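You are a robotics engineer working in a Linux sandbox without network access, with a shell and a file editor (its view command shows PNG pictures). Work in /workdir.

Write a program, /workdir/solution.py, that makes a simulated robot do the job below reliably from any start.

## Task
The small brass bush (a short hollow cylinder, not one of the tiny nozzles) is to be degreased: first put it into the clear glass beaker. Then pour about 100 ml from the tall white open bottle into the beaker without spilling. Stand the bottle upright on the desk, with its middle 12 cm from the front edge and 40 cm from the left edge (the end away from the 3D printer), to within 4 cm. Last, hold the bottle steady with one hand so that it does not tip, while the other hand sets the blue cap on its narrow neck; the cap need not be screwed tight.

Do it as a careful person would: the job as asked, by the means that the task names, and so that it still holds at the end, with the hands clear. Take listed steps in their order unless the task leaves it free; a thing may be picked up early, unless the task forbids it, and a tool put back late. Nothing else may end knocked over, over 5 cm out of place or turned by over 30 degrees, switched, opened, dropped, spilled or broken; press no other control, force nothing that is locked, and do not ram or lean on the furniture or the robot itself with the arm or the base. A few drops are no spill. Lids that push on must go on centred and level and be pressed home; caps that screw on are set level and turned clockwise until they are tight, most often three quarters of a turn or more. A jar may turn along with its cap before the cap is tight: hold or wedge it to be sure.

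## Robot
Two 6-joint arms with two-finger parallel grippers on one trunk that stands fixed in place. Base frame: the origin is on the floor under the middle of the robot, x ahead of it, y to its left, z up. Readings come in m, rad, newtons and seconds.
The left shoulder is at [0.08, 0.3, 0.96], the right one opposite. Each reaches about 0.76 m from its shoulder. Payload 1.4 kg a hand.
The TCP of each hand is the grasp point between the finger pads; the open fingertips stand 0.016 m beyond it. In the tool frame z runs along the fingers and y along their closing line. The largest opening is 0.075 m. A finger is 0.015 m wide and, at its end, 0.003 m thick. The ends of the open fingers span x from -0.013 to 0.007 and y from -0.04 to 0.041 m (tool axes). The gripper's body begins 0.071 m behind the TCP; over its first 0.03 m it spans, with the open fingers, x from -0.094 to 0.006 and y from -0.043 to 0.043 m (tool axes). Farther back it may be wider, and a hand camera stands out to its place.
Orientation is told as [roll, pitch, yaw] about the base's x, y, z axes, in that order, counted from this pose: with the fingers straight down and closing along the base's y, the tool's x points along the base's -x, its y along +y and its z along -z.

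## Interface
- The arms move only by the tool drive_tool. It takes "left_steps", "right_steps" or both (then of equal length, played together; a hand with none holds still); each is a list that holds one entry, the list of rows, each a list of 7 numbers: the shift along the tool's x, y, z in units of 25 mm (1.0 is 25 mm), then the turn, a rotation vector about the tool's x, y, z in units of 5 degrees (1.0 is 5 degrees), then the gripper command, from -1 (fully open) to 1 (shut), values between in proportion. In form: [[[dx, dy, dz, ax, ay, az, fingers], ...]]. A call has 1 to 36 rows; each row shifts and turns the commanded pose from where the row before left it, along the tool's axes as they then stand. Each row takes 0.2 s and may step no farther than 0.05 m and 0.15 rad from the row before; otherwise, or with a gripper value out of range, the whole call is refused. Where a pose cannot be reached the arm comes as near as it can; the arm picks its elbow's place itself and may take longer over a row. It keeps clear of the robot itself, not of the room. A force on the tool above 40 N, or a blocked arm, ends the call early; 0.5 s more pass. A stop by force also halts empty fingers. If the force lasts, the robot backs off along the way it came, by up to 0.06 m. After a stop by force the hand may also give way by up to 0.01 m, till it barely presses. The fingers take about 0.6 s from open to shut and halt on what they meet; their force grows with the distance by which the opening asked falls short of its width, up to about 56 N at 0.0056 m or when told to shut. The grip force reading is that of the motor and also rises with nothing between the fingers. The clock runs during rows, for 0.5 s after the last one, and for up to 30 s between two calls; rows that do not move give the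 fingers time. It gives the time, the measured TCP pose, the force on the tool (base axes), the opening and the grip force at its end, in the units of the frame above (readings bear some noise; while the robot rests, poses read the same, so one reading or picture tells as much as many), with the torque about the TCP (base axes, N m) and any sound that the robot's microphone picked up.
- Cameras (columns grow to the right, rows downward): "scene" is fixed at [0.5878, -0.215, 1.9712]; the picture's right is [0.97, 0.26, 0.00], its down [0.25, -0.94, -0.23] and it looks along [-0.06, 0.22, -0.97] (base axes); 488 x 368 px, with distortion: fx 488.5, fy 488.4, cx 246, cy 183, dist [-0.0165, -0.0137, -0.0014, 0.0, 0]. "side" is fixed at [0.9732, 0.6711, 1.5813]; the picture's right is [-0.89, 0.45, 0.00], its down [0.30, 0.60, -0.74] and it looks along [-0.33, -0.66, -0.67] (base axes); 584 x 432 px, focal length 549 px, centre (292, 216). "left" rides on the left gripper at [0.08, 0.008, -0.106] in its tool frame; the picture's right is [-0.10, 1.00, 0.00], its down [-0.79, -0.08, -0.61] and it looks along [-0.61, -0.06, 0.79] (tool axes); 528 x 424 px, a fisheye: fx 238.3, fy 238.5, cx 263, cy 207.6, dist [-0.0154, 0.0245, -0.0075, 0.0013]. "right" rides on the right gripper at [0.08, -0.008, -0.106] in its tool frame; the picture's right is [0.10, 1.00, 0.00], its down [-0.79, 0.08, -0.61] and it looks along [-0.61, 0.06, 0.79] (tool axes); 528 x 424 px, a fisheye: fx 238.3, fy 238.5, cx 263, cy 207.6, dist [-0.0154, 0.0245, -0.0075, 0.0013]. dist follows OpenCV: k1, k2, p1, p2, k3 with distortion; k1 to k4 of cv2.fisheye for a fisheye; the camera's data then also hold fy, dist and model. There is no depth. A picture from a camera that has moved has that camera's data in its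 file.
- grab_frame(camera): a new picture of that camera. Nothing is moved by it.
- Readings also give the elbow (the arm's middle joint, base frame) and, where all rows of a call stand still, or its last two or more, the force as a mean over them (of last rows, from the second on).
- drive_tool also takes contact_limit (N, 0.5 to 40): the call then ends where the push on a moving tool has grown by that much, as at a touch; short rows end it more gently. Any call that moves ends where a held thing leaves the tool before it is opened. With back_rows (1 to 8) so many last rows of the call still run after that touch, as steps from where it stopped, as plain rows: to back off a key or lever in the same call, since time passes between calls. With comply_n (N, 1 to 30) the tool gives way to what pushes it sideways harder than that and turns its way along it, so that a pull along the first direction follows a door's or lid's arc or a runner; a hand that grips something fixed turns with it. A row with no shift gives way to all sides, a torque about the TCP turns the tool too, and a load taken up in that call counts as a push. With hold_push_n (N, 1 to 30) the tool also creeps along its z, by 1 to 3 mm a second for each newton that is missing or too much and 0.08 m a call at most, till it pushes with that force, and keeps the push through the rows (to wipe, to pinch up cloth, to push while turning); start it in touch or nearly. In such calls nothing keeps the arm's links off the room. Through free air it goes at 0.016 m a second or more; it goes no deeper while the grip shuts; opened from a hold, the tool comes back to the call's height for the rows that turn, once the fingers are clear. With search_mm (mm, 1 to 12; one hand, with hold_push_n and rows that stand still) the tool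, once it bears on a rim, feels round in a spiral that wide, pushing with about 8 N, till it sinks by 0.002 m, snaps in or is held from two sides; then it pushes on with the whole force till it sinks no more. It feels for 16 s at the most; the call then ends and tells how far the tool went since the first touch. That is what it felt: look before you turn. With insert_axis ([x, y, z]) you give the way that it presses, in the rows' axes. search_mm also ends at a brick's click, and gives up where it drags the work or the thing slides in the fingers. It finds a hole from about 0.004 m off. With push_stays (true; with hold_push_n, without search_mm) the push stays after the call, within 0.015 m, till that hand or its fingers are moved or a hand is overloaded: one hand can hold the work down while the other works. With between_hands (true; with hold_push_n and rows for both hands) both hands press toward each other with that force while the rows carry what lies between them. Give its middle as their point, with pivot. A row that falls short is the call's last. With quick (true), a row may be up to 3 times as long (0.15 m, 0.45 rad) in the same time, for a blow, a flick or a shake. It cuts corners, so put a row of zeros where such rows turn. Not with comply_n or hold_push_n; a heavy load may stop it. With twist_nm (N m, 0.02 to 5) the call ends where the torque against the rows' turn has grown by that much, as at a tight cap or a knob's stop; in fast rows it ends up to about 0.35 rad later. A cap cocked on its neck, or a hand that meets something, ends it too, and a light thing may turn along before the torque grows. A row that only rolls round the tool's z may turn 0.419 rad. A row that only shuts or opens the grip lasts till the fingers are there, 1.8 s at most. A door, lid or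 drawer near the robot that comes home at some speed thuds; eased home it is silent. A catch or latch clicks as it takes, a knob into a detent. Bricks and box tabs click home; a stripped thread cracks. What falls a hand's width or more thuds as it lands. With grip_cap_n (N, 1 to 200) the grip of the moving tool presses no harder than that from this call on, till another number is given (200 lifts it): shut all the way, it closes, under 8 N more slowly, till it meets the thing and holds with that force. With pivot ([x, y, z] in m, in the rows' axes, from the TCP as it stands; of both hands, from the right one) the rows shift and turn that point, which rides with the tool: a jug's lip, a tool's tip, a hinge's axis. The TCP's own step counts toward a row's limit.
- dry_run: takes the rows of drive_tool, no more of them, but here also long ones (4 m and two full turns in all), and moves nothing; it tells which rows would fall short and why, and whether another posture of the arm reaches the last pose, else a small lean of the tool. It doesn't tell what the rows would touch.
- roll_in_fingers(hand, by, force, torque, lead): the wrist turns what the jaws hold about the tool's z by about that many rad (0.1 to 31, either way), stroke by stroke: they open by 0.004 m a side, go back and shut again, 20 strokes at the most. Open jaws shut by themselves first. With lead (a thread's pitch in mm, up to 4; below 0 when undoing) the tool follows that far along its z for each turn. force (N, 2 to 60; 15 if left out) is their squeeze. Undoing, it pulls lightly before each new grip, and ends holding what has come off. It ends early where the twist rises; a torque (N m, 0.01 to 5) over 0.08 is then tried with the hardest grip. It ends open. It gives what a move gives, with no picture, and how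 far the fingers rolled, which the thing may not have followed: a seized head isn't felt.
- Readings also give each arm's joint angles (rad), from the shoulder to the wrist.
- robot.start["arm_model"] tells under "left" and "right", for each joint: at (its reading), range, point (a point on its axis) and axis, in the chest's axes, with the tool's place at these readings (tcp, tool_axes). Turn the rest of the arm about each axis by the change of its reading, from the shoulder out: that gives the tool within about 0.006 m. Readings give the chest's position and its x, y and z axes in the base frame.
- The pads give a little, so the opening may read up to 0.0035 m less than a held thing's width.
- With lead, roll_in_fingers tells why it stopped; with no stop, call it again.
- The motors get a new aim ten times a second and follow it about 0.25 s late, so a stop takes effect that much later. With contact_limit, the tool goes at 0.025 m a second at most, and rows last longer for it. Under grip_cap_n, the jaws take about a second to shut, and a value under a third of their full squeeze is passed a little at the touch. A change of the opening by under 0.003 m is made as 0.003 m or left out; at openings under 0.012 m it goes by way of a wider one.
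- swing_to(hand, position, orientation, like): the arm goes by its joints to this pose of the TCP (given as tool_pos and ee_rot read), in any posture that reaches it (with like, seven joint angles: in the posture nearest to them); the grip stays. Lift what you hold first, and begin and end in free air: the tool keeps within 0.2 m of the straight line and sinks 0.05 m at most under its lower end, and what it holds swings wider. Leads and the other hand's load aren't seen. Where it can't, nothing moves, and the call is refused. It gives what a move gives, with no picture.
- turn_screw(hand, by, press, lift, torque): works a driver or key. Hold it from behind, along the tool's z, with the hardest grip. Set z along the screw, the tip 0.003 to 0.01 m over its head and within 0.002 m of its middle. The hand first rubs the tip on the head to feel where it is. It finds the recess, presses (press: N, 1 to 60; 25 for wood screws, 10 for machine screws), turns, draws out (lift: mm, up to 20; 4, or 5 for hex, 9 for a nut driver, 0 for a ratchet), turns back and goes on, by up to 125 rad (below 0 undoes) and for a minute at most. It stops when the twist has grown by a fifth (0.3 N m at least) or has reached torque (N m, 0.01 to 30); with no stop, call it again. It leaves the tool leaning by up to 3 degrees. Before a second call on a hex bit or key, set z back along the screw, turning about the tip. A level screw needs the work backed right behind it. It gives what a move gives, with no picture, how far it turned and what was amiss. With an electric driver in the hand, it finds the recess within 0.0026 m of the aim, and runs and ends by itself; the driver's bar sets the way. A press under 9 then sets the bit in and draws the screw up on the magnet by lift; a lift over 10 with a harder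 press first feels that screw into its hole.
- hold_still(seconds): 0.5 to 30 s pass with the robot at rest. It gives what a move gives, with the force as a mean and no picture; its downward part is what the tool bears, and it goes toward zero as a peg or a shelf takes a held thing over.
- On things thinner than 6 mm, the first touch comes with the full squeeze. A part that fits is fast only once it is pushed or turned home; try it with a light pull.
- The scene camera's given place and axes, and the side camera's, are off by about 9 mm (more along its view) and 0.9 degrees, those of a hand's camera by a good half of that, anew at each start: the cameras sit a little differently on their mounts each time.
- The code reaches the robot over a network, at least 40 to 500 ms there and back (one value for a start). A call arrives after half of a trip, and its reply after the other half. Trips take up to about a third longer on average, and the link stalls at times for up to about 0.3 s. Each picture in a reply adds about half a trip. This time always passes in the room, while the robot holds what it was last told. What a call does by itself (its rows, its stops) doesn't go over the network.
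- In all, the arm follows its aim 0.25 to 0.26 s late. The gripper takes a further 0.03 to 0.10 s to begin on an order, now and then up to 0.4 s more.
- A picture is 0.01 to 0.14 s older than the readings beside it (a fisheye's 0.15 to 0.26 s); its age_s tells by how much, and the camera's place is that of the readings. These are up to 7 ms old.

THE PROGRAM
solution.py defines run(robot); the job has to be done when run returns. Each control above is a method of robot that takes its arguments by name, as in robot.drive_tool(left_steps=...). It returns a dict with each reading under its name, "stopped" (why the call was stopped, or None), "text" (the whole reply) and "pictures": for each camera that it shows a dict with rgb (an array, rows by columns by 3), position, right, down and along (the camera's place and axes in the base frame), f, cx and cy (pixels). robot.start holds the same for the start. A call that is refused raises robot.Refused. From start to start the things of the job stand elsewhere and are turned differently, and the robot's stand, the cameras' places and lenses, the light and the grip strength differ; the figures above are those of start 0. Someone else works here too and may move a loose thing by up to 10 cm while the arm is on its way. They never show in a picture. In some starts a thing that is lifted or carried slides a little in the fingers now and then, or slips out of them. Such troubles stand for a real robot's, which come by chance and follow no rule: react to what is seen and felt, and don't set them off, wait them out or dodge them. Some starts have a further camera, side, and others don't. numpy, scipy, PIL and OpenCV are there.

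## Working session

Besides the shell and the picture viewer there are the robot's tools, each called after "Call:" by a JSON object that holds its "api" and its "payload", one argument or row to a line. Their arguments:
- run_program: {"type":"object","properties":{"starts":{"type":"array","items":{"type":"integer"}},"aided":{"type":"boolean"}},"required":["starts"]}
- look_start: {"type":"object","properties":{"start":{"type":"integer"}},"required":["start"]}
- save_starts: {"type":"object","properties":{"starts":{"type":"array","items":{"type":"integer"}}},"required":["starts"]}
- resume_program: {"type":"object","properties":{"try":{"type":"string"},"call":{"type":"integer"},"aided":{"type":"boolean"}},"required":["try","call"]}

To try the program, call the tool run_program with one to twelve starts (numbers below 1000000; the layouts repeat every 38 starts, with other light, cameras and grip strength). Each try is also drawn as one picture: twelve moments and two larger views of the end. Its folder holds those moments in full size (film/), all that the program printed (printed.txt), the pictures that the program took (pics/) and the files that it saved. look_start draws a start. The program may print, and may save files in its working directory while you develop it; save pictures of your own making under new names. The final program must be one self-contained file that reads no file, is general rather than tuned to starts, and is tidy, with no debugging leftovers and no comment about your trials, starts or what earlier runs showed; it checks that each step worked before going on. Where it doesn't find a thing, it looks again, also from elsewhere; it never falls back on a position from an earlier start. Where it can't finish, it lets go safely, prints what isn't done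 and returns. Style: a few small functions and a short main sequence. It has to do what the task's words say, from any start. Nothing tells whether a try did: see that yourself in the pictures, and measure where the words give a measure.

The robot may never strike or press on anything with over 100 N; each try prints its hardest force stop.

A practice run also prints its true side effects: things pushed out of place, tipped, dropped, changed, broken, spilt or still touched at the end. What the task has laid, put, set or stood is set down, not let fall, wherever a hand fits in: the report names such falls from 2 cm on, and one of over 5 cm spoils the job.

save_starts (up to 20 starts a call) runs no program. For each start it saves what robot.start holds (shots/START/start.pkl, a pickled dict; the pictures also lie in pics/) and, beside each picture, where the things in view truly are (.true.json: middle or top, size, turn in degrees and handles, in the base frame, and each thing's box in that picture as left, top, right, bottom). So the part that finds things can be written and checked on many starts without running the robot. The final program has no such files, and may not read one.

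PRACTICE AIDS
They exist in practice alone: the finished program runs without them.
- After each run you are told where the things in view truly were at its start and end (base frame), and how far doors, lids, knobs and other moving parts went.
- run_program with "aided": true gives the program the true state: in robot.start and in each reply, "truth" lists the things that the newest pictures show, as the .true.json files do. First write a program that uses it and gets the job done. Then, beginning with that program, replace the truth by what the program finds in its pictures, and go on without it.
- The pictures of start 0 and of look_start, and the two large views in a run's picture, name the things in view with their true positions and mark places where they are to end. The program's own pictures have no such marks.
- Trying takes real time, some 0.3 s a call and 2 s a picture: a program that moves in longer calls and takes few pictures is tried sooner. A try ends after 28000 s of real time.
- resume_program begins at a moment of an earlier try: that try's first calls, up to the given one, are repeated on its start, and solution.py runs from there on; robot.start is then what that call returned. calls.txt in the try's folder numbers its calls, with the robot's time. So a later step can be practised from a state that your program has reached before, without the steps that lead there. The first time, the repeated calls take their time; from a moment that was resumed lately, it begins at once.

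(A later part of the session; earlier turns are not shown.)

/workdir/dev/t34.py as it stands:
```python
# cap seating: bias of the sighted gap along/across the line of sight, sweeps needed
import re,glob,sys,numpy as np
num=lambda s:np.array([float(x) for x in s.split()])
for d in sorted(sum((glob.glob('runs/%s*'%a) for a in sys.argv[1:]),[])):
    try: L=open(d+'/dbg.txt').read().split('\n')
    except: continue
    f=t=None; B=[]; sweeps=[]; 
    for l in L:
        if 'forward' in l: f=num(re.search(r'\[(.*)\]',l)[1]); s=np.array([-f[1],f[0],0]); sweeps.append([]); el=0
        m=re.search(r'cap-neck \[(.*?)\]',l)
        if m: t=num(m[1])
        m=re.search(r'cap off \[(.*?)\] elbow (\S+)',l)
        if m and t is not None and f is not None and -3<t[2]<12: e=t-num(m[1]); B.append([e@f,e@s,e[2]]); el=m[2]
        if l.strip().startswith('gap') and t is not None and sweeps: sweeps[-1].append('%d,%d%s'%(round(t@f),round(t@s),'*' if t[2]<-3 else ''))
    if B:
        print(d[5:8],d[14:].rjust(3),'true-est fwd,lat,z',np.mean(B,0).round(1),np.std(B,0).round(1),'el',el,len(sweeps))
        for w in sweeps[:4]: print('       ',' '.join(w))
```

Call:
{"api": "run_program", "payload": {
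  "starts": [152,153,154,155,158,159,161,163,165,166,168,178],
  "aided": true
}}

```text
start 152: the program ran to its end; ended at 416 s after 280 calls; force stops 0; side effects: none; picture: runs/023_start152/film.png
truly, at the start (base frame, m): brass bush middle [0.754, 0.148, 0.758], turned 34.0 degrees; lab beaker middle [0.525, 0.121, 0.797], turned 68.0 degrees; alcohol bottle middle [0.6, -0.148, 0.827], turned -15.0 degrees; black desk top top [0.75, -0.08, 0.75], turned -90.0 degrees; alcohol bottle cap middle [0.566, -0.02, 0.758], turned -90.0 degrees; sticky note middle [0.512, -0.284, 0.754], its own corners [[0.471, -0.25, 0.753], [0.477, -0.325, 0.753], [0.552, -0.319, 0.754], [0.546, -0.244, 0.754]], 100% lying open; sticky note pad middle [0.511, -0.285, 0.751], turned -85.0 degrees; rubber grommet middle [0.58, 0.423, 0.753], turned 0.0 degrees; pennant key tag middle [0.608, 0.208, 0.753], turned -137.0 degrees; spray cap middle [0.506, -0.528, 0.764], turned -90.0 degrees; spray button middle [0.678, -0.39, 0.858], slid to -0.0 (shut 0.0, open 0.004); spray bottle middle [0.678, -0.39, 0.798], turned -142.0 degrees; pencil middle [0.677, -0.324, 0.754], turned -108.0 degrees; printed test tower middle [0.736, -0.338, 0.871], turned -82.0 degrees; pennant key tag middle [0.7, 0.187, 0.753], turned -142.0 degrees; nozzle packet middle [0.718, -0.152, 0.757], turned -140.0 degrees
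truly, at the end (base frame, m): brass bush middle [0.545, 0.119, 0.762], turned -31.0 degrees; lab beaker middle [0.525, 0.121, 0.797], turned 68.0 degrees; alcohol bottle middle [0.575, -0.099, 0.827], turned -3.0 degrees; black desk top top [0.75, -0.08, 0.75], turned -90.0 degrees; alcohol bottle cap middle [0.575, -0.099, 0.904], turned -122.0 degrees; sticky note middle [0.512, -0.284, 0.754], its own corners [[0.471, -0.25, 0.753], [0.477, -0.325, 0.753], [0.552, -0.319, 0.754], [0.546, -0.244, 0.754]], 100% lying open; sticky note pad middle [0.511, -0.285, 0.751], turned -85.0 degrees; spray cap middle [0.506, -0.528, 0.764], turned -90.0 degrees; rubber grommet middle [0.58, 0.423, 0.753], turned 0.0 degrees
truly, parts that move: spray button slides from 0 (shut) to 4 (open) mm: -0 at the start, -0 to -0 on the way, -0 at the end; head end stop slides from 0 (shut) to 2 (open) mm: -0 at the start, -0 to -0 on the way, -0 at the end; print head slides from 0 (shut) to 170 (open) mm: 0 at the start, 0 to 0 on the way, 0 at the end; gantry end stop slides from 0 (shut) to 2 (open) mm: -0 at the start, -0 to -0 on the way, -0 at the end; right box flap turns from 0 (shut) to 255 (open) degrees: 246 at the start, 246 to 246 on the way, 246 at the end; printer power switch turns from -12 (shut) to 12 (open) degrees: -12 at the start, -12 to -12 on the way, -12 at the end; printer gantry slides from 0 (shut) to 200 (open) mm: -0 at the start, -0 to -0 on the way, -0 at the end
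Poured about 101 ml.
The job is done.

start 153: the program ran to its end; ended at 397 s after 290 calls; force stops 0; side effects: none; picture: runs/023_start153/film.png
truly, at the start (base frame, m): brass bush middle [0.672, 0.146, 0.758], turned -171.0 degrees; lab beaker middle [0.547, 0.036, 0.797], turned -59.0 degrees; alcohol bottle middle [0.375, -0.129, 0.827], turned 174.0 degrees; black desk top top [0.65, -0.08, 0.75], turned -90.0 degrees; alcohol bottle cap middle [0.42, 0.041, 0.758], turned -90.0 degrees; sticky note middle [0.412, -0.284, 0.754], its own corners [[0.371, -0.25, 0.753], [0.377, -0.325, 0.753], [0.452, -0.319, 0.754], [0.446, -0.244, 0.754]], 100% lying open; sticky note pad middle [0.411, -0.285, 0.751], turned -85.0 degrees; pennant key tag middle [0.508, 0.208, 0.753], turned -137.0 degrees; rubber grommet middle [0.48, 0.423, 0.753], turned 0.0 degrees; spray button middle [0.578, -0.39, 0.858], slid to -0.0 (shut 0.0, open 0.004); spray bottle middle [0.578, -0.39, 0.798], turned -142.0 degrees; pencil middle [0.577, -0.324, 0.754], turned -108.0 degrees; printed test tower middle [0.636, -0.338, 0.871], turned -82.0 degrees; spray cap middle [0.406, -0.528, 0.764], turned -90.0 degrees; pennant key tag middle [0.6, 0.187, 0.753], turned -142.0 degrees; nozzle packet middle [0.618, -0.152, 0.757], turned -140.0 degrees
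truly, at the end (base frame, m): brass bush middle [0.553, 0.026, 0.762], turned 135.0 degrees; lab beaker middle [0.547, 0.036, 0.797], turned -59.0 degrees; alcohol bottle middle [0.473, -0.095, 0.827], turned 145.0 degrees; black desk top top [0.65, -0.08, 0.75], turned -90.0 degrees; alcohol bottle cap middle [0.473, -0.095, 0.903], turned -150.0 degrees; sticky note middle [0.412, -0.284, 0.754], its own corners [[0.371, -0.25, 0.753], [0.377, -0.325, 0.753], [0.452, -0.319, 0.754], [0.446, -0.244, 0.754]], 100% lying open; sticky note pad middle [0.411, -0.285, 0.751], turned -85.0 degrees; spray cap middle [0.406, -0.528, 0.764], turned -90.0 degrees; spray button middle [0.578, -0.39, 0.858], slid to -0.0 (shut 0.0, open 0.004); rubber grommet middle [0.48, 0.423, 0.753], turned 0.0 degrees; pennant key tag middle [0.508, 0.208, 0.753], turned -137.0 degrees; print head lead middle [0.616, -0.509, 1.046]; spray bottle middle [0.578, -0.39, 0.798], turned -142.0 degrees; printed test tower middle [0.636, -0.338, 0.871], turned -82.0 degrees; pencil middle [0.577, -0.324, 0.754], turned -108.0 degrees; print head middle [0.588, -0.578, 0.925], slid to 0.0 (shut 0.0, open 0.17)
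truly, parts that move: spray button slides from 0 (shut) to 4 (open) mm: -0 at the start, -0 to -0 on the way, -0 at the end; head end stop slides from 0 (shut) to 2 (open) mm: -0 at the start, -0 to -0 on the way, -0 at the end; gantry end stop slides from 0 (shut) to 2 (open) mm: -0 at the start, -0 to -0 on the way, -0 at the end; print head slides from 0 (shut) to 170 (open) mm: 0 at the start, 0 to 0 on the way, 0 at the end; taped box flap turns from 0 (shut) to 255 (open) degrees: 238 at the start, 238 to 238 on the way, 238 at the end; right box flap turns from 0 (shut) to 255 (open) degrees: 246 at the start, 246 to 246 on the way, 246 at the end; printer power switch turns from -12 (shut) to 12 (open) degrees: -12 at the start, -12 to -12 on the way, -12 at the end
Poured about 95 ml.
The job is done.

start 154: the program ran to its end; ended at 411 s after 280 calls; force stops 0; side effects: none; picture: runs/023_start154/film.png
truly, at the start (base frame, m): brass bush middle [0.701, 0.031, 0.758], turned 16.0 degrees; lab beaker middle [0.435, 0.0, 0.797], turned -8.0 degrees; alcohol bottle middle [0.318, -0.111, 0.827], turned -48.0 degrees; black desk top top [0.55, -0.13, 0.75], turned -90.0 degrees; alcohol bottle cap middle [0.403, -0.07, 0.758], turned -90.0 degrees; rubber grommet middle [0.38, 0.373, 0.753], turned 0.0 degrees; sticky note middle [0.312, -0.334, 0.754], its own corners [[0.271, -0.3, 0.753], [0.277, -0.375, 0.753], [0.352, -0.369, 0.754], [0.346, -0.294, 0.754]], 100% lying open; spray button middle [0.478, -0.44, 0.858], slid to -0.0 (shut 0.0, open 0.004); sticky note pad middle [0.311, -0.335, 0.751], turned -85.0 degrees; printed test tower middle [0.536, -0.388, 0.871], turned -82.0 degrees; pencil middle [0.477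, -0.374, 0.754], turned -108.0 degrees; spray bottle middle [0.478, -0.44, 0.798], turned -142.0 degrees; pennant key tag middle [0.408, 0.158, 0.753], turned -137.0 degrees; nozzle packet middle [0.518, -0.202, 0.757], turned -140.0 degrees; pennant key tag middle [0.5, 0.137, 0.753], turned -142.0 degrees; right box flap middle [0.598, 0.423, 0.862], turned to 246.0 degrees (shut 0.0, open 255.0)
truly, at the end (base frame, m): brass bush middle [0.44, -0.003, 0.762], turned 13.0 degrees; lab beaker middle [0.435, 0.0, 0.797], turned -8.0 degrees; alcohol bottle middle [0.374, -0.146, 0.827], turned -63.0 degrees; black desk top top [0.55, -0.13, 0.75], turned -90.0 degrees; alcohol bottle cap middle [0.374, -0.146, 0.903], turned 120.0 degrees; sticky note middle [0.312, -0.334, 0.754], its own corners [[0.271, -0.3, 0.753], [0.277, -0.375, 0.753], [0.352, -0.369, 0.754], [0.346, -0.294, 0.754]], 100% lying open; sticky note pad middle [0.311, -0.335, 0.751], turned -85.0 degrees; spray button middle [0.478, -0.44, 0.858], slid to -0.0 (shut 0.0, open 0.004); rubber grommet middle [0.38, 0.373, 0.753], turned 0.0 degrees; printed test tower middle [0.536, -0.388, 0.871], turned -82.0 degrees; spray bottle middle [0.478, -0.44, 0.798], turned -142.0 degrees; taped box flap middle [0.423, 0.587, 0.878], turned to 238.0 degrees (shut 0.0, open 255.0); print head lead middle [0.516, -0.559, 1.046]; pencil middle [0.477, -0.374, 0.754], turned -108.0 degrees; pennant key tag middle [0.408, 0.158, 0.753], turned -137.0 degrees; spray cap middle [0.306, -0.578, 0.764], turned -90.0 degrees
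truly, parts that move: spray button slides from 0 (shut) to 4 (open) mm: -0 at the start, -0 to -0 on the way, -0 at the end; right box flap turns from 0 (shut) to 255 (open) degrees: 246 at the start, 246 to 246 on the way, 246 at the end; gantry end stop slides from 0 (shut) to 2 (open) mm: -0 at the start, -0 to -0 on the way, -0 at the end; head end stop slides from 0 (shut) to 2 (open) mm: -0 at the start, -0 to -0 on the way, -0 at the end; taped box flap turns from 0 (shut) to 255 (open) degrees: 238 at the start, 238 to 238 on the way, 238 at the end; print head slides from 0 (shut) to 170 (open) mm: 0 at the start, 0 to 0 on the way, 0 at the end; printer power switch turns from -12 (shut) to 12 (open) degrees: -12 at the start, -12 to -12 on the way, -12 at the end
Poured about 94 ml.
The job is done.

start 155: the program ran to its end; ended at 453 s after 291 calls; force stops 0; side effects: none; picture: runs/023_start155/film.png
truly, at the start (base frame, m): brass bush middle [0.725, 0.19, 0.758], turned 151.0 degrees; lab beaker middle [0.565, 0.106, 0.797], turned 13.0 degrees; alcohol bottle middle [0.46, -0.147, 0.827], turned -30.0 degrees; black desk top top [0.7, -0.08, 0.75], turned -90.0 degrees; alcohol bottle cap middle [0.528, -0.02, 0.758], turned -90.0 degrees; sticky note middle [0.462, -0.284, 0.754], its own corners [[0.421, -0.25, 0.753], [0.427, -0.325, 0.753], [0.502, -0.319, 0.754], [0.496, -0.244, 0.754]], 100% lying open; sticky note pad middle [0.461, -0.285, 0.751], turned -85.0 degrees; rubber grommet middle [0.53, 0.423, 0.753], turned 0.0 degrees; pennant key tag middle [0.558, 0.208, 0.753], turned -137.0 degrees; spray button middle [0.628, -0.39, 0.858], slid to -0.0 (shut 0.0, open 0.004); spray bottle middle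 [0.628, -0.39, 0.798], turned -142.0 degrees; spray cap middle [0.456, -0.528, 0.764], turned -90.0 degrees; pencil middle [0.627, -0.324, 0.754], turned -108.0 degrees; printed test tower middle [0.686, -0.338, 0.871], turned -82.0 degrees; pennant key tag middle [0.65, 0.187, 0.753], turned -142.0 degrees; nozzle packet middle [0.668, -0.152, 0.757], turned -140.0 degrees
truly, at the end (base frame, m): brass bush middle [0.563, 0.109, 0.762], turned 155.0 degrees; lab beaker middle [0.564, 0.106, 0.797], turned 13.0 degrees; alcohol bottle middle [0.52, -0.105, 0.827], turned -30.0 degrees; black desk top top [0.7, -0.08, 0.75], turned -90.0 degrees; alcohol bottle cap middle [0.52, -0.105, 0.903], turned -30.0 degrees; sticky note middle [0.462, -0.284, 0.754], its own corners [[0.421, -0.25, 0.753], [0.427, -0.325, 0.753], [0.502, -0.319, 0.754], [0.496, -0.244, 0.754]], 100% lying open; sticky note pad middle [0.461, -0.285, 0.751], turned -85.0 degrees; spray cap middle [0.456, -0.528, 0.764], turned -90.0 degrees; rubber grommet middle [0.53, 0.423, 0.753], turned 0.0 degrees; pennant key tag middle [0.558, 0.208, 0.753], turned -137.0 degrees; spray bottle middle [0.628, -0.39, 0.798], turned -142.0 degrees; print head lead middle [0.666, -0.509, 1.046]; printed test tower middle [0.686, -0.338, 0.871], turned -82.0 degrees; pencil middle [0.627, -0.324, 0.754], turned -108.0 degrees
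truly, parts that move: spray button slides from 0 (shut) to 4 (open) mm: -0 at the start, -0 to -0 on the way, -0 at the end; gantry end stop slides from 0 (shut) to 2 (open) mm: -0 at the start, -0 to -0 on the way, -0 at the end; print head slides from 0 (shut) to 170 (open) mm: 0 at the start, 0 to 0 on the way, 0 at the end; right box flap turns from 0 (shut) to 255 (open) degrees: 246 at the start, 246 to 246 on the way, 246 at the end; taped box flap turns from 0 (shut) to 255 (open) degrees: 238 at the start, 238 to 238 on the way, 238 at the end; printer power switch turns from -12 (shut) to 12 (open) degrees: -12 at the start, -12 to -12 on the way, -12 at the end
Poured about 100 ml.
The job is done.

start 158: the program ran to its end; ended at 446 s after 274 calls; force stops 0; side effects: none; picture: runs/023_start158/film.png
truly, at the start (base frame, m): brass bush middle [0.72, 0.113, 0.758], turned 16.0 degrees; lab beaker middle [0.676, 0.018, 0.797], turned 51.0 degrees; alcohol bottle middle [0.495, -0.13, 0.827], turned -90.0 degrees; black desk top top [0.75, -0.08, 0.75], turned -90.0 degrees; alcohol bottle cap middle [0.564, -0.02, 0.758], turned -90.0 degrees; sticky note middle [0.512, -0.284, 0.754], its own corners [[0.471, -0.25, 0.753], [0.477, -0.325, 0.753], [0.552, -0.319, 0.754], [0.546, -0.244, 0.754]], 100% lying open; sticky note pad middle [0.511, -0.285, 0.751], turned -85.0 degrees; rubber grommet middle [0.58, 0.423, 0.753], turned 0.0 degrees; pennant key tag middle [0.608, 0.208, 0.753], turned -137.0 degrees; spray cap middle [0.506, -0.528, 0.764], turned -90.0 degrees; spray button middle [0.678, -0.39, 0.858], slid to -0.0 (shut 0.0, open 0.004); spray bottle middle [0.678, -0.39, 0.798], turned -142.0 degrees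; pencil middle [0.677, -0.324, 0.754], turned -108.0 degrees; printed test tower middle [0.736, -0.338, 0.871], turned -82.0 degrees; pennant key tag middle [0.7, 0.187, 0.753], turned -142.0 degrees; nozzle packet middle [0.718, -0.152, 0.757], turned -140.0 degrees
truly, at the end (base frame, m): brass bush middle [0.685, 0.012, 0.762], turned 8.0 degrees; lab beaker middle [0.676, 0.018, 0.797], turned 51.0 degrees; alcohol bottle middle [0.573, -0.1, 0.827], turned -168.0 degrees; black desk top top [0.75, -0.08, 0.75], turned -90.0 degrees; alcohol bottle cap middle [0.573, -0.1, 0.903], turned -120.0 degrees; sticky note middle [0.512, -0.284, 0.754], its own corners [[0.471, -0.25, 0.753], [0.477, -0.325, 0.753], [0.552, -0.319, 0.754], [0.546, -0.244, 0.754]], 100% lying open; sticky note pad middle [0.511, -0.285, 0.751], turned -85.0 degrees; spray cap middle [0.506, -0.528, 0.764], turned -90.0 degrees; rubber grommet middle [0.58, 0.423, 0.753], turned 0.0 degrees; spray button middle [0.678, -0.39, 0.858], slid to -0.0 (shut 0.0, open 0.004)
truly, parts that move: spray button slides from 0 (shut) to 4 (open) mm: -0 at the start, -0 to -0 on the way, -0 at the end; head end stop slides from 0 (shut) to 2 (open) mm: -0 at the start, -0 to -0 on the way, -0 at the end; print head slides from 0 (shut) to 170 (open) mm: 0 at the start, 0 to 0 on the way, 0 at the end; gantry end stop slides from 0 (shut) to 2 (open) mm: -0 at the start, -0 to -0 on the way, -0 at the end; right box flap turns from 0 (shut) to 255 (open) degrees: 246 at the start, 246 to 246 on the way, 246 at the end; printer power switch turns from -12 (shut) to 12 (open) degrees: -12 at the start, -12 to -12 on the way, -12 at the end; printer gantry slides from 0 (shut) to 200 (open) mm: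 -0 at the start, -0 to -0 on the way, -0 at the end
Poured about 100 ml.
The job is done.

start 159: the program ran to its end; ended at 447 s after 297 calls; force stops 1, the hardest at 40 N; side effects: none; picture: runs/023_start159/film.png
truly, at the start (base frame, m): brass bush middle [0.662, 0.034, 0.758], turned -127.0 degrees; lab beaker middle [0.475, -0.042, 0.797], turned 63.0 degrees; alcohol bottle middle [0.334, -0.117, 0.827], turned -98.0 degrees; black desk top top [0.55, -0.13, 0.75], turned -90.0 degrees; alcohol bottle cap middle [0.32, -0.035, 0.758], turned -90.0 degrees; rubber grommet middle [0.38, 0.373, 0.753], turned 0.0 degrees; sticky note middle [0.312, -0.334, 0.754], its own corners [[0.271, -0.3, 0.753], [0.277, -0.375, 0.753], [0.352, -0.369, 0.754], [0.346, -0.294, 0.754]], 100% lying open; sticky note pad middle [0.311, -0.335, 0.751], turned -85.0 degrees; spray button middle [0.478, -0.44, 0.858], slid to -0.0 (shut 0.0, open 0.004); printed test tower middle [0.536, -0.388, 0.871], turned -82.0 degrees; pencil middle [0.477, -0.374, 0.754], turned -108.0 degrees; spray bottle middle [0.478, -0.44, 0.798], turned -142.0 degrees; pennant key tag middle [0.408, 0.158, 0.753], turned -137.0 degrees; nozzle packet middle [0.518, -0.202, 0.757], turned -140.0 degrees; pennant key tag middle [0.5, 0.137, 0.753], turned -142.0 degrees; right box flap middle [0.598, 0.423, 0.862], turned to 246.0 degrees (shut 0.0, open 255.0)
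truly, at the end (base frame, m): brass bush middle [0.489, -0.056, 0.762], turned -130.0 degrees; lab beaker middle [0.475, -0.041, 0.797], turned 63.0 degrees; alcohol bottle middle [0.364, -0.146, 0.827], turned -120.0 degrees; black desk top top [0.55, -0.13, 0.75], turned -90.0 degrees; alcohol bottle cap middle [0.364, -0.146, 0.903], turned -147.0 degrees; sticky note middle [0.312, -0.334, 0.754], its own corners [[0.271, -0.3, 0.753], [0.277, -0.375, 0.753], [0.352, -0.369, 0.754], [0.346, -0.294, 0.754]], 100% lying open; sticky note pad middle [0.312, -0.334, 0.751], turned -85.0 degrees; spray button middle [0.478, -0.44, 0.858], slid to -0.0 (shut 0.0, open 0.004); rubber grommet middle [0.38, 0.373, 0.753], turned 0.0 degrees; printed test tower middle [0.536, -0.388, 0.871], turned -82.0 degrees; spray bottle middle [0.478, -0.44, 0.798], turned -142.0 degrees; print head lead middle [0.516, -0.559, 1.046]; taped box flap middle [0.423, 0.587, 0.878], turned to 238.0 degrees (shut 0.0, open 255.0); pencil middle [0.477, -0.374, 0.754], turned -108.0 degrees; pennant key tag middle [0.408, 0.158, 0.753], turned -137.0 degrees; spray cap middle [0.306, -0.578, 0.764], turned -90.0 degrees
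truly, parts that move: spray button slides from 0 (shut) to 4 (open) mm: -0 at the start, -0 to -0 on the way, -0 at the end; right box flap turns from 0 (shut) to 255 (open) degrees: 246 at the start, 246 to 246 on the way, 246 at the end; gantry end stop slides from 0 (shut) to 2 (open) mm: -0 at the start, -0 to -0 on the way, -0 at the end; taped box flap turns from 0 (shut) to 255 (open) degrees: 238 at the start, 238 to 238 on the way, 238 at the end; print head slides from 0 (shut) to 170 (open) mm: 0 at the start, 0 to 0 on the way, 0 at the end
Poured about 107 ml.
  [call 193 drive_tool stopped: stopped in row 1 (left hand): the force on the tool passed its limit at 40 N (the readings are from after the stop); the commanded pose is now the measured one]
The job is done.

start 161: the program ran to its end; ended at 525 s after 364 calls; force stops 0; side effects: none; picture: runs/023_start161/film.png
truly, at the start (base frame, m): brass bush middle [0.711, 0.064, 0.758], turned 97.0 degrees; lab beaker middle [0.569, 0.089, 0.797], turned 125.0 degrees; alcohol bottle middle [0.541, -0.195, 0.827], turned 69.0 degrees; black desk top top [0.75, -0.08, 0.75], turned -90.0 degrees; alcohol bottle cap middle [0.578, -0.02, 0.758], turned -90.0 degrees; sticky note middle [0.512, -0.284, 0.754], its own corners [[0.471, -0.25, 0.753], [0.477, -0.325, 0.753], [0.552, -0.319, 0.754], [0.546, -0.244, 0.754]], 100% lying open; sticky note pad middle [0.511, -0.285, 0.751], turned -85.0 degrees; rubber grommet middle [0.58, 0.423, 0.753], turned 0.0 degrees; pennant key tag middle [0.608, 0.208, 0.753], turned -137.0 degrees; spray cap middle [0.506, -0.528, 0.764], turned -90.0 degrees; spray button middle [0.678, -0.39, 0.858], slid to -0.0 (shut 0.0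, open 0.004); spray bottle middle [0.678, -0.39, 0.798], turned -142.0 degrees; pencil middle [0.677, -0.324, 0.754], turned -108.0 degrees; printed test tower middle [0.736, -0.338, 0.871], turned -82.0 degrees; pennant key tag middle [0.7, 0.187, 0.753], turned -142.0 degrees; nozzle packet middle [0.718, -0.152, 0.757], turned -140.0 degrees
truly, at the end (base frame, m): brass bush middle [0.569, 0.103, 0.762], turned 91.0 degrees; lab beaker middle [0.568, 0.089, 0.797], turned 126.0 degrees; alcohol bottle middle [0.568, -0.102, 0.827], turned 81.0 degrees; black desk top top [0.75, -0.08, 0.75], turned -90.0 degrees; alcohol bottle cap middle [0.568, -0.102, 0.903], turned -57.0 degrees; sticky note middle [0.512, -0.284, 0.754], its own corners [[0.471, -0.25, 0.753], [0.477, -0.325, 0.753], [0.552, -0.319, 0.754], [0.546, -0.244, 0.754]], 100% lying open; sticky note pad middle [0.512, -0.284, 0.751], turned -85.0 degrees; spray cap middle [0.506, -0.528, 0.764], turned -90.0 degrees; rubber grommet middle [0.58, 0.423, 0.753], turned 0.0 degrees; spray button middle [0.678, -0.39, 0.858], slid to -0.0 (shut 0.0, open 0.004)
truly, parts that move: spray button slides from 0 (shut) to 4 (open) mm: -0 at the start, -0 to -0 on the way, -0 at the end; head end stop slides from 0 (shut) to 2 (open) mm: -0 at the start, -0 to -0 on the way, -0 at the end; print head slides from 0 (shut) to 170 (open) mm: 0 at the start, 0 to 0 on the way, 0 at the end; right box flap turns from 0 (shut) to 255 (open) degrees: 246 at the start, 246 to 246 on the way, 246 at the end; gantry end stop slides from 0 (shut) to 2 (open) mm: -0 at the start, -0 to -0 on the way, -0 at the end; printer power switch turns from -12 (shut) to 12 (open) degrees: -12 at the start, -12 to -12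 on the way, -12 at the end
Poured about 100 ml.
Setback: the neck is not in plain sight.
The job is done.

start 163: the program ran to its end; ended at 418 s after 287 calls; force stops 0; side effects: none; picture: runs/023_start163/film.png
truly, at the start (base frame, m): brass bush middle [0.639, 0.094, 0.758], turned 24.0 degrees; lab beaker middle [0.461, -0.085, 0.797], turned 39.0 degrees; alcohol bottle middle [0.274, -0.185, 0.827], turned -88.0 degrees; black desk top top [0.45, -0.13, 0.75], turned -90.0 degrees; alcohol bottle cap middle [0.337, -0.07, 0.758], turned -90.0 degrees; printed test tower middle [0.436, -0.388, 0.871], turned -82.0 degrees; spray button middle [0.378, -0.44, 0.858], slid to -0.0 (shut 0.0, open 0.004); brass nozzle middle [0.416, -0.222, 0.757], turned -115.0 degrees; pencil middle [0.377, -0.374, 0.754], turned -108.0 degrees; right box flap middle [0.498, 0.423, 0.862], turned to 246.0 degrees (shut 0.0, open 255.0); nozzle packet middle [0.418, -0.202, 0.757], turned -140.0 degrees; brass nozzle middle [0.425, -0.205, 0.757], turned -140.0 degrees; spray bottle middle [0.378, -0.44, 0.798], turned -142.0 degrees; brass nozzle middle [0.443, -0.2, 0.757], turned -165.0 degrees; rubber grommet middle [0.28, 0.373, 0.753], turned 0.0 degrees; bowl middle [0.562, -0.303, 0.783], turned -90.0 degrees
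truly, at the end (base frame, m): brass bush middle [0.453, -0.07, 0.762], turned 41.0 degrees; lab beaker middle [0.461, -0.085, 0.797], turned 39.0 degrees; alcohol bottle middle [0.273, -0.153, 0.827], turned -90.0 degrees; black desk top top [0.45, -0.13, 0.75], turned -90.0 degrees; alcohol bottle cap middle [0.273, -0.153, 0.903], turned -74.0 degrees; spray button middle [0.378, -0.44, 0.858], slid to -0.0 (shut 0.0, open 0.004); printed test tower middle [0.436, -0.388, 0.871], turned -82.0 degrees; print head lead middle [0.416, -0.559, 1.046]; sticky note middle [0.212, -0.334, 0.754], its own corners [[0.171, -0.3, 0.753], [0.177, -0.375, 0.753], [0.252, -0.369, 0.754], [0.246, -0.294, 0.754]], 100% lying open; spray bottle middle [0.378, -0.44, 0.798], turned -142.0 degrees; rubber grommet middle [0.28, 0.373, 0.753], turned 0.0 degrees; pencil middle [0.377, -0.374, 0.754], turned -108.0 degrees; right box flap middle [0.498, 0.423, 0.862], turned to 246.0 degrees (shut 0.0, open 255.0); taped box flap middle [0.323, 0.587, 0.878], turned to 238.0 degrees (shut 0.0, open 255.0); wire bag middle [0.426, 0.522, 0.827], turned -90.0 degrees; pennant key tag middle [0.308, 0.158, 0.753], turned -137.0 degrees
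truly, parts that move: spray button slides from 0 (shut) to 4 (open) mm: -0 at the start, -0 to -0 on the way, -0 at the end; right box flap turns from 0 (shut) to 255 (open) degrees: 246 at the start, 246 to 246 on the way, 246 at the end; taped box flap turns from 0 (shut) to 255 (open) degrees: 238 at the start, 238 to 238 on the way, 238 at the end; gantry end stop slides from 0 (shut) to 2 (open) mm: -0 at the start, -0 to -0 on the way, -0 at the end; print head slides from 0 (shut) to 170 (open) mm: 0 at the start, 0 to 0 on the way, 0 at the end
Poured about 99 ml.
The job is done.

start 165: the program ran to its end; ended at 434 s after 306 calls; force stops 0; side effects: none; picture: runs/023_start165/film.png
truly, at the start (base frame, m): brass bush middle [0.739, 0.052, 0.758], turned 27.0 degrees; lab beaker middle [0.389, 0.17, 0.797], turned 52.0 degrees; alcohol bottle middle [0.293, -0.072, 0.827], turned 22.0 degrees; black desk top top [0.55, -0.03, 0.75], turned -90.0 degrees; alcohol bottle cap middle [0.429, 0.03, 0.758], turned -90.0 degrees; spray button middle [0.478, -0.34, 0.858], slid to -0.0 (shut 0.0, open 0.004); spray bottle middle [0.478, -0.34, 0.798], turned -142.0 degrees; pennant key tag middle [0.408, 0.258, 0.753], turned -137.0 degrees; printed test tower middle [0.536, -0.288, 0.871], turned -82.0 degrees; pencil middle [0.477, -0.274, 0.754], turned -108.0 degrees; sticky note middle [0.312, -0.234, 0.754], its own corners [[0.271, -0.2, 0.753], [0.277, -0.275, 0.753], [0.352, -0.269, 0.754], [0.346, -0.194, 0.754]], 100% lying open; sticky note pad middle [0.311, -0.235, 0.751], turned -85.0 degrees; pennant key tag middle [0.5, 0.237, 0.753], turned -142.0 degrees; rubber grommet middle [0.38, 0.473, 0.753], turned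 0.0 degrees; head end stop middle [0.505, -0.481, 0.942], slid to -0.0 (shut 0.0, open 0.002); spray cap middle [0.306, -0.478, 0.764], turned -90.0 degrees
truly, at the end (base frame, m): brass bush middle [0.41, 0.171, 0.762], turned 0.0 degrees; lab beaker middle [0.388, 0.17, 0.797], turned 52.0 degrees; alcohol bottle middle [0.372, -0.048, 0.827], turned 11.0 degrees; black desk top top [0.55, -0.03, 0.75], turned -90.0 degrees; alcohol bottle cap middle [0.372, -0.048, 0.903], turned -174.0 degrees; spray button middle [0.478, -0.34, 0.858], slid to -0.0 (shut 0.0, open 0.004); print head lead middle [0.516, -0.459, 1.046]; sticky note middle [0.312, -0.234, 0.754], its own corners [[0.271, -0.2, 0.753], [0.277, -0.275, 0.753], [0.352, -0.269, 0.754], [0.346, -0.194, 0.754]], 100% lying open; sticky note pad middle [0.311, -0.235, 0.751], turned -85.0 degrees; spray cap middle [0.306, -0.478, 0.764], turned -90.0 degrees; print head middle [0.488, -0.528, 0.925], slid to 0.0 (shut 0.0, open 0.17); printed test tower middle [0.536, -0.288, 0.871], turned -82.0 degrees; spray bottle middle [0.478, -0.34, 0.798], turned -142.0 degrees; pennant key tag middle [0.408, 0.258, 0.753], turned -137.0 degrees; rubber grommet middle [0.38, 0.473, 0.753], turned 0.0 degrees; pencil middle [0.477, -0.274, 0.754], turned -108.0 degrees
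truly, parts that move: spray button slides from 0 (shut) to 4 (open) mm: -0 at the start, -0 to -0 on the way, -0 at the end; head end stop slides from 0 (shut) to 2 (open) mm: -0 at the start, -0 to -0 on the way, -0 at the end; print head slides from 0 (shut) to 170 (open) mm: 0 at the start, 0 to 0 on the way, 0 at the end; gantry end stop slides from 0 (shut) to 2 (open) mm: -0 at the start, -0 to -0 on the way, -0 at the end; right box flap turns from 0 (shut) to 255 (open) degrees: 246 at the start, 246 to 246 on the way, 246 at the end; taped box flap turns from 0 (shut) to 255 (open) degrees: 238 at the start, 238 to 238 on the way, 238 at the end; printer gantry slides from 0 (shut) to 200 (open) mm: -0 at the start, -0 to -0 on the way, -0 at the end; printer power switch turns from -12 (shut) to 12 (open) degrees: -12 at the start, -12 to -12 on the way, -12 at the end
Setback: the brass bush is not reached.
Setback: the brass bush is not where it was.
Poured about 95 ml.
The job is done.

start 166: the program ran to its end; ended at 451 s after 288 calls; force stops 0; side effects: none; picture: runs/023_start166/film.png
truly, at the start (base frame, m): brass bush middle [0.553, 0.108, 0.758], turned -131.0 degrees; lab beaker middle [0.524, 0.033, 0.797], turned 83.0 degrees; alcohol bottle middle [0.463, -0.192, 0.827], turned -171.0 degrees; black desk top top [0.65, -0.13, 0.75], turned -90.0 degrees; alcohol bottle cap middle [0.42, -0.038, 0.758], turned -90.0 degrees; sticky note middle [0.412, -0.334, 0.754], its own corners [[0.371, -0.3, 0.753], [0.377, -0.375, 0.753], [0.452, -0.369, 0.754], [0.446, -0.294, 0.754]], 100% lying open; sticky note pad middle [0.411, -0.335, 0.751], turned -85.0 degrees; rubber grommet middle [0.48, 0.373,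 0.753], turned 0.0 degrees; pennant key tag middle [0.508, 0.158, 0.753], turned -137.0 degrees; spray button middle [0.578, -0.44, 0.858], slid to -0.0 (shut 0.0, open 0.004); pencil middle [0.577, -0.374, 0.754], turned -108.0 degrees; spray bottle middle [0.578, -0.44, 0.798], turned -142.0 degrees; printed test tower middle [0.636, -0.388, 0.871], turned -82.0 degrees; nozzle packet middle [0.618, -0.202, 0.757], turned -140.0 degrees; pennant key tag middle [0.6, 0.137, 0.753], turned -142.0 degrees; spray cap middle [0.406, -0.578, 0.764], turned -90.0 degrees
truly, at the end (base frame, m): brass bush middle [0.532, 0.047, 0.762], turned 166.0 degrees; lab beaker middle [0.524, 0.033, 0.797], turned 83.0 degrees; alcohol bottle middle [0.476, -0.144, 0.827], turned -174.0 degrees; black desk top top [0.65, -0.13, 0.75], turned -90.0 degrees; alcohol bottle cap middle [0.476, -0.144, 0.903], turned -133.0 degrees; sticky note middle [0.412, -0.334, 0.754], its own corners [[0.371, -0.3, 0.753], [0.377, -0.375, 0.753], [0.452, -0.369, 0.754], [0.446, -0.294, 0.754]], 100% lying open; sticky note pad middle [0.411, -0.335, 0.751], turned -85.0 degrees; rubber grommet middle [0.48, 0.373, 0.753], turned 0.0 degrees; spray button middle [0.578, -0.44, 0.858], slid to -0.0 (shut 0.0, open 0.004); spray cap middle [0.406, -0.578, 0.764], turned -90.0 degrees; taped box flap middle [0.523, 0.587, 0.878], turned to 238.0 degrees (shut 0.0, open 255.0); pennant key tag middle [0.508, 0.158, 0.753], turned -137.0 degrees; spray bottle middle [0.578, -0.44, 0.798], turned -142.0 degrees; printed test tower middle [0.636, -0.388, 0.871], turned -82.0 degrees; print head lead middle [0.616, -0.559, 1.046]; pencil middle [0.577, -0.374, 0.754], turned -108.0 degrees
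truly, parts that move: spray button slides from 0 (shut) to 4 (open) mm: -0 at the start, -0 to -0 on the way, -0 at the end; gantry end stop slides from 0 (shut) to 2 (open) mm: -0 at the start, -0 to -0 on the way, -0 at the end; head end stop slides from 0 (shut) to 2 (open) mm: -0 at the start, -0 to -0 on the way, -0 at the end; taped box flap turns from 0 (shut) to 255 (open) degrees: 238 at the start, 238 to 238 on the way, 238 at the end; right box flap turns from 0 (shut) to 255 (open) degrees: 246 at the start, 246 to 246 on the way, 246 at the end; print head slides from 0 (shut) to 170 (open) mm: 0 at the start, 0 to 0 on the way, 0 at the end; printer power switch turns from -12 (shut) to 12 (open) degrees: -12 at the start, -12 to -12 on the way, -12 at the end
Setback: the bottle is not reached.
Poured about 108 ml.
The job is done.

start 168: the program ran to its end; ended at 519 s after 285 calls; force stops 0; side effects: none; picture: runs/023_start168/film.png
truly, at the start (base frame, m): brass bush middle [0.717, -0.032, 0.758], turned -112.0 degrees; lab beaker middle [0.691, 0.161, 0.797], turned -3.0 degrees; alcohol bottle middle [0.396, -0.151, 0.827], turned 19.0 degrees; black desk top top [0.65, -0.08, 0.75], turned -90.0 degrees; alcohol bottle cap middle [0.553, -0.02, 0.758], turned -90.0 degrees; sticky note middle [0.412, -0.284, 0.754], its own corners [[0.371, -0.25, 0.753], [0.377, -0.325, 0.753], [0.452, -0.319, 0.754], [0.446, -0.244, 0.754]], 100% lying open; sticky note pad middle [0.411, -0.285, 0.751], turned -85.0 degrees; pennant key tag middle [0.508, 0.208, 0.753], turned -137.0 degrees; rubber grommet middle [0.48, 0.423, 0.753], turned 0.0 degrees; spray button middle [0.578, -0.39, 0.858], slid to -0.0 (shut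 0.0, open 0.004); spray bottle middle [0.578, -0.39, 0.798], turned -142.0 degrees; pencil middle [0.577, -0.324, 0.754], turned -108.0 degrees; printed test tower middle [0.636, -0.338, 0.871], turned -82.0 degrees; spray cap middle [0.406, -0.528, 0.764], turned -90.0 degrees; pennant key tag middle [0.6, 0.187, 0.753], turned -142.0 degrees; nozzle packet middle [0.618, -0.152, 0.757], turned -140.0 degrees
truly, at the end (base frame, m): brass bush middle [0.698, 0.162, 0.762], turned -97.0 degrees; lab beaker middle [0.691, 0.161, 0.797], turned -3.0 degrees; alcohol bottle middle [0.468, -0.102, 0.827], turned 38.0 degrees; black desk top top [0.65, -0.08, 0.75], turned -90.0 degrees; alcohol bottle cap middle [0.468, -0.102, 0.903], turned -24.0 degrees; sticky note middle [0.412, -0.284, 0.754], its own corners [[0.371, -0.25, 0.753], [0.377, -0.325, 0.753], [0.452, -0.319, 0.754], [0.446, -0.244, 0.754]], 100% lying open; sticky note pad middle [0.411, -0.285, 0.751], turned -85.0 degrees; spray cap middle [0.406, -0.528, 0.764], turned -90.0 degrees; spray button middle [0.578, -0.39, 0.858], slid to -0.0 (shut 0.0, open 0.004); rubber grommet middle [0.48, 0.423, 0.753], turned 0.0 degrees; pennant key tag middle [0.508, 0.208, 0.753], turned -137.0 degrees; print head lead middle [0.616, -0.509, 1.046]; spray bottle middle [0.578, -0.39, 0.798], turned -142.0 degrees; printed test tower middle [0.636, -0.338, 0.871], turned -82.0 degrees; pencil middle [0.577, -0.324, 0.754], turned -108.0 degrees; print head middle [0.588, -0.578, 0.925], slid to 0.0 (shut 0.0, open 0.17)
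truly, parts that move: spray button slides from 0 (shut) to 4 (open) mm: -0 at the start, -0 to -0 on the way, -0 at the end; head end stop slides from 0 (shut) to 2 (open) mm: -0 at the start, -0 to -0 on the way, -0 at the end; gantry end stop slides from 0 (shut) to 2 (open) mm: -0 at the start, -0 to -0 on the way, -0 at the end; print head slides from 0 (shut) to 170 (open) mm: 0 at the start, 0 to 0 on the way, 0 at the end; taped box flap turns from 0 (shut) to 255 (open) degrees: 238 at the start, 238 to 238 on the way, 238 at the end; right box flap turns from 0 (shut) to 255 (open) degrees: 246 at the start, 246 to 246 on the way, 246 at the end
Poured about 104 ml.
The job is done.

start 178: the program ran to its end; ended at 396 s after 280 calls; force stops 0; side effects: none; picture: runs/023_start178/film.png
truly, at the start (base frame, m): brass bush middle [0.719, 0.12, 0.758], turned 138.0 degrees; lab beaker middle [0.327, 0.133, 0.797], turned -51.0 degrees; alcohol bottle middle [0.341, -0.122, 0.827], turned 134.0 degrees; black desk top top [0.55, -0.03, 0.75], turned -90.0 degrees; alcohol bottle cap middle [0.371, 0.03, 0.758], turned -90.0 degrees; spray button middle [0.478, -0.34, 0.858], slid to -0.0 (shut 0.0, open 0.004); spray bottle middle [0.478, -0.34, 0.798], turned -142.0 degrees; pennant key tag middle [0.408, 0.258, 0.753], turned -137.0 degrees; printed test tower middle [0.536, -0.288, 0.871], turned -82.0 degrees; pencil middle [0.477, -0.274, 0.754], turned -108.0 degrees; sticky note middle [0.312, -0.234, 0.754], its own corners [[0.271, -0.2, 0.753], [0.277, -0.275, 0.753], [0.352, -0.269, 0.754], [0.346, -0.194, 0.754]], 100% lying open; sticky note pad middle [0.311, -0.235, 0.751], turned -85.0 degrees; pennant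 key tag middle [0.5, 0.237, 0.753], turned -142.0 degrees; head end stop middle [0.505, -0.481, 0.942], slid to -0.0 (shut 0.0, open 0.002); rubber grommet middle [0.38, 0.473, 0.753], turned 0.0 degrees; spray cap middle [0.306, -0.478, 0.764], turned -90.0 degrees
truly, at the end (base frame, m): brass bush middle [0.326, 0.149, 0.762], turned 37.0 degrees; lab beaker middle [0.327, 0.133, 0.797], turned -51.0 degrees; alcohol bottle middle [0.371, -0.05, 0.827], turned 129.0 degrees; black desk top top [0.55, -0.03, 0.75], turned -90.0 degrees; alcohol bottle cap middle [0.371, -0.05, 0.903], turned 125.0 degrees; spray button middle [0.478, -0.34, 0.858], slid to -0.0 (shut 0.0, open 0.004); print head lead middle [0.516, -0.459, 1.046]; sticky note middle [0.312, -0.234, 0.754], its own corners [[0.271, -0.2, 0.753], [0.277, -0.275, 0.753], [0.352, -0.269, 0.754], [0.346, -0.194, 0.754]], 100% lying open; sticky note pad middle [0.311, -0.235, 0.751], turned -85.0 degrees; spray cap middle [0.306, -0.478, 0.764], turned -90.0 degrees; print head middle [0.488, -0.528, 0.925], slid to 0.0 (shut 0.0, open 0.17); spray bottle middle [0.478, -0.34, 0.798], turned -142.0 degrees; printed test tower middle [0.536, -0.288, 0.871], turned -82.0 degrees; pennant key tag middle [0.408, 0.258, 0.753], turned -137.0 degrees; rubber grommet middle [0.38, 0.473, 0.753], turned 0.0 degrees; pencil middle [0.477, -0.274, 0.754], turned -108.0 degrees
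truly, parts that move: spray button slides from 0 (shut) to 4 (open) mm: -0 at the start, -0 to -0 on the way, -0 at the end; head end stop slides from 0 (shut) to 2 (open) mm: -0 at the start, -0 to -0 on the way, -0 at the end; print head slides from 0 (shut) to 170 (open) mm: 0 at the start, 0 to 0 on the way, 0 at the end; gantry end stop slides from 0 (shut) to 2 (open) mm: -0 at the start, -0 to -0 on the way, -0 at the end; printer gantry slides from 0 (shut) to 200 (open) mm: -0 at the start, -0 to -0 on the way, -0 at the end; right box flap turns from 0 (shut) to 255 (open) degrees: 246 at the start, 246 to 246 on the way, 246 at the end; taped box flap turns from 0 (shut) to 255 (open) degrees: 238 at the start, 238 to 238 on the way, 238 at the end; printer power switch turns from -12 (shut) to 12 (open) degrees: -12 at the start, -12 to -12 on the way, -12 at the end
Poured about 99 ml.
The job is done.
```

```bash
cd /workdir; python3 dev/lg.py 023_start159 calls 184 200; grep -n "call 1[89][0-9]" -A3 runs/023_start159/dbg.txt | cut -c1-160 | head -50
```

```text
184 l t277.5 n1 d [ -1.4   1.4   0.1] p [314.5 -27.1 787.2] q [-50  26 137 -32  10   7] f [-2  2  2] w54.2 
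185 l t278.4 n1 d [  0.0   0.0  -0.0] p [314.5 -27.1 787.2] q [-50  26 137 -32  10   7] f [-1  2  2] w54.2 
187 l t279.8 n2 d [ 12.5  -0.4   5.1] p [313.9 -27.2 778.1] q [-50  28 137 -33   9   7] f [-1  0  3] w54.2 
188 l t280.8 n2 d [  6.7   1.8   5.9] p [314.9 -26.5 768.7] q [-50  30 137 -36  10   7] f [-1  0  2] w54.2 
189 l t281.7 n1 d [ -1.3   0.4   0.5] p [316.8 -28.7 770.8] q [-50  30 137 -37  10   7] f [0 0 3] w54.2 
190 l t282.5 n1 d [  5.2  -0.9  -0.7] p [315.2 -26.8 768.5] q [-50  30 137 -36  10   7] f [-1  1  2] w54.2 
191 l t284.4 n6 d [  1.1   0.3   3.6] p [314.3 -27.9 767.7] q [-50  30 137 -36  10   7] f [-3  5 11] w54.2 
192 l t286.1 n5 d [  2.9   1.5   2.8] p [314.7 -27.7 767.1] q [-50  31 137 -37  10   7] f [-5  7 14] w54.2 
193 l t287.6 n5 d [  0.0   0.0   0.0] p [315.4 -29.1 768.2] q [-50  31 137 -38  11   7] f [ 1 -1  0] w43.0 STOP
194 l t290.3 n5 d [  0.0   0.0   0.0] p [315.8 -29.1 768.3] q [-50  31 137 -38  11   7] f [-1  0  1] w32.2 
195 l t292.6 n8 d [-48.7   0.9 -37.8] p [315.9 -26.3 821.8] q [-50  18 135 -23   9   7] f [ 1  0 -3] w32.2 
196 l t295.5 n11 d [-104.3  -1.9 -91.2] p [315.1 -26.3 958.5] q [-50   1 119  12   9   7] f [ 1  0 -3] w32.2 
197 l t299.1 n15 d [183.2 306.9 -195.0] p [269.7 329.9 1030.6] q [  8 -15 105  76   2   6] f [ 2  0 -1] w32.2 
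198 r t303.8 n11 d [ 21.1 105.7 -53.1] p [356.6 -270.3 920.3] q [ 16 -27 151   5  21  19] f [ 0 -2 -4] w64.8 
199 r t308.8 n22 d [ 52.0  60.2  61.4] p [358.7 -201.2 855.5] q [  0  -2 156 -21 -44 -32] f [-1  1  0] w64.8 
200 r t310.7 n6 d [-43.9  23.0  47.1] p [371.3 -141.0 866.0] q [ 11   3 151 -26 -43 -27] f [-4 -2 -3] w64.8 
109:  pic 43 (call 186) left
110-    glance cap 0.96 0.94 [1 0.5 1] elbow 137.0
111-  at [-0.5 0.8 -0.9]
112-  land [-1.5 -0.3 -1.7] elbow 137.0
--
115:  [call 193 stopped: stopped in row 1 (left hand): the force on the tool passed its limit at 40 N (the readings are from after the stop); the commanded pose
116-  grasped 0.0322
117-  aside -0.15 0.38 0.38 0.08 [-12 -19 158 -23 5 4]
118-  corner [0.252 0.249 0.75] [0.249 0.25 0.75]
```

```bash
cd /workdir && python3 dev/t34.py 023; grep -B8 SETBACK runs/023_start161/dbg.txt | cut -c1-170;  grep -B12 SETBACK runs/023_start166/dbg.txt | cut -c1-170
```

```text
023 152 true-est fwd,lat,z [-2.1 -0.2  0.3] [0.3 0.5 0.3] el 49.0 1
        -3,0 -2,0 -2,1* -2,1* -1,0* -1,0* -1,0*
023 153 true-est fwd,lat,z [-0.  -0.1  0.3] [0.1 0.4 0.1] el 59.0 1
        1,-1 -1,0* -1,0* -2,0* -1,0* -1,0*
023 154 true-est fwd,lat,z [0.5 0.3 0.4] [0.2 0.2 0.1] el 44.0 1
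        -1,0* -1,0* 0,1* 0,0* 0,0*
023 155 true-est fwd,lat,z [-1.5  0.2 -0.3] [0.7 0.1 0.4] el 52.0 1
        -2,0 -1,0 -2,-1* -2,-1* -2,0* 0,1* 0,1*
023 158 true-est fwd,lat,z [-2.6  0.8  1.2] [0.2 0.4 0.6] el 56.0 1
        -2,0 -1,0* -1,0* -1,0* -1,0* -1,0*
023 159 true-est fwd,lat,z [-0.4  0.9 -0.1] [0.4 0.1 0.3] el 55.0 1
        0,1 -1,0* -2,-1* 0,0* 0,0*
023 161 true-est fwd,lat,z [-1.4 -0.4 -0.7] [0.4 0.3 0.2] el 44.0 2
        
        -1,1* -1,1* -1,-1 0,-1 0,-1 0,-1 0,-1* 2,-1* 2,-1* 0,-1* 0,-1*
023 163 true-est fwd,lat,z [-1.7 -0.1  0.4] [0.1 0.1 0.4] el 141.0 1
        -1,0 -2,1* -2,1* 0,0* -1,1* -1,1*
023 165 true-est fwd,lat,z [-1.   0.5 -0.1] [0.1 0.1 0.1] el 69.0 1
        -2,2 -1,2* 0,0* 0,0* 0,0* -1,1* -1,1*
023 166 true-est fwd,lat,z [-1.1 -0.2 -0.7] [0.4 0.3 0.6] el 49.0 1
        1,2 0,1 1,2 1,1 -1,-1 -1,-1* -1,-1* -1,-1* -1,-1* 1,-2*
023 168 true-est fwd,lat,z [-2.9 -0.4  1.2] [0.2 0.5 0.6] el 75.0 1
        -2,-2 -1,-2 -1,-1 -1,-2 -1,-1 -1,0* 0,1* 0,1*
023 178 true-est fwd,lat,z [-1.9 -0.4  0.7] [0.  0.5 0.3] el 97.0 1
        -2,-1 -2,0* -2,0* -2,-1* -1,-1* -1,-1*
  forward [0.65 -0.76 -0]
    true cap est-true [4.3 4 3.1] tilt 0 cap-neck [-3 -7 22.5] 0
  pic 48 (call 234) left
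    hold [-1.7 -1.3 1] [0.9 -2.3 -1.2] 0.6
    true cap est-true [4.5 2.2 3.8] tilt 0 cap-neck [-3 -7 22.5] 0
  pic 49 (call 236) left
  neck [1.7 3.1 3.6] 0.41 cap off [-2.1 -7.1 23.2] elbow 40.0
  neck [-7.8 8.7 2.3] 0.36 cap off [-5.5 -3.7 24.5] elbow 40.0
SETBACK the neck is not in plain sight
  pic 14 (call 63) left
    glance beaker 0.87 0.62 [1.1 -1 -1.4] elbow 82.0
  at [-1.1 -0.5 -0.8]
  inside [-0.4 0.7 -0.8]
  pic 15 (call 75) left
  bush_inside 0.103
  plan_pour 0.11 [90 -30] 0.012 0.0
  plan_bottle right 75 0.17
  pic 16 (call 83) right
    watch bottle 0.47 0.82 [-1.3 0.2 3.3]
  pic 17 (call 86) right
    glance bottle 0.36 0.28 None elbow 145.0
SETBACK the bottle is not reached
```

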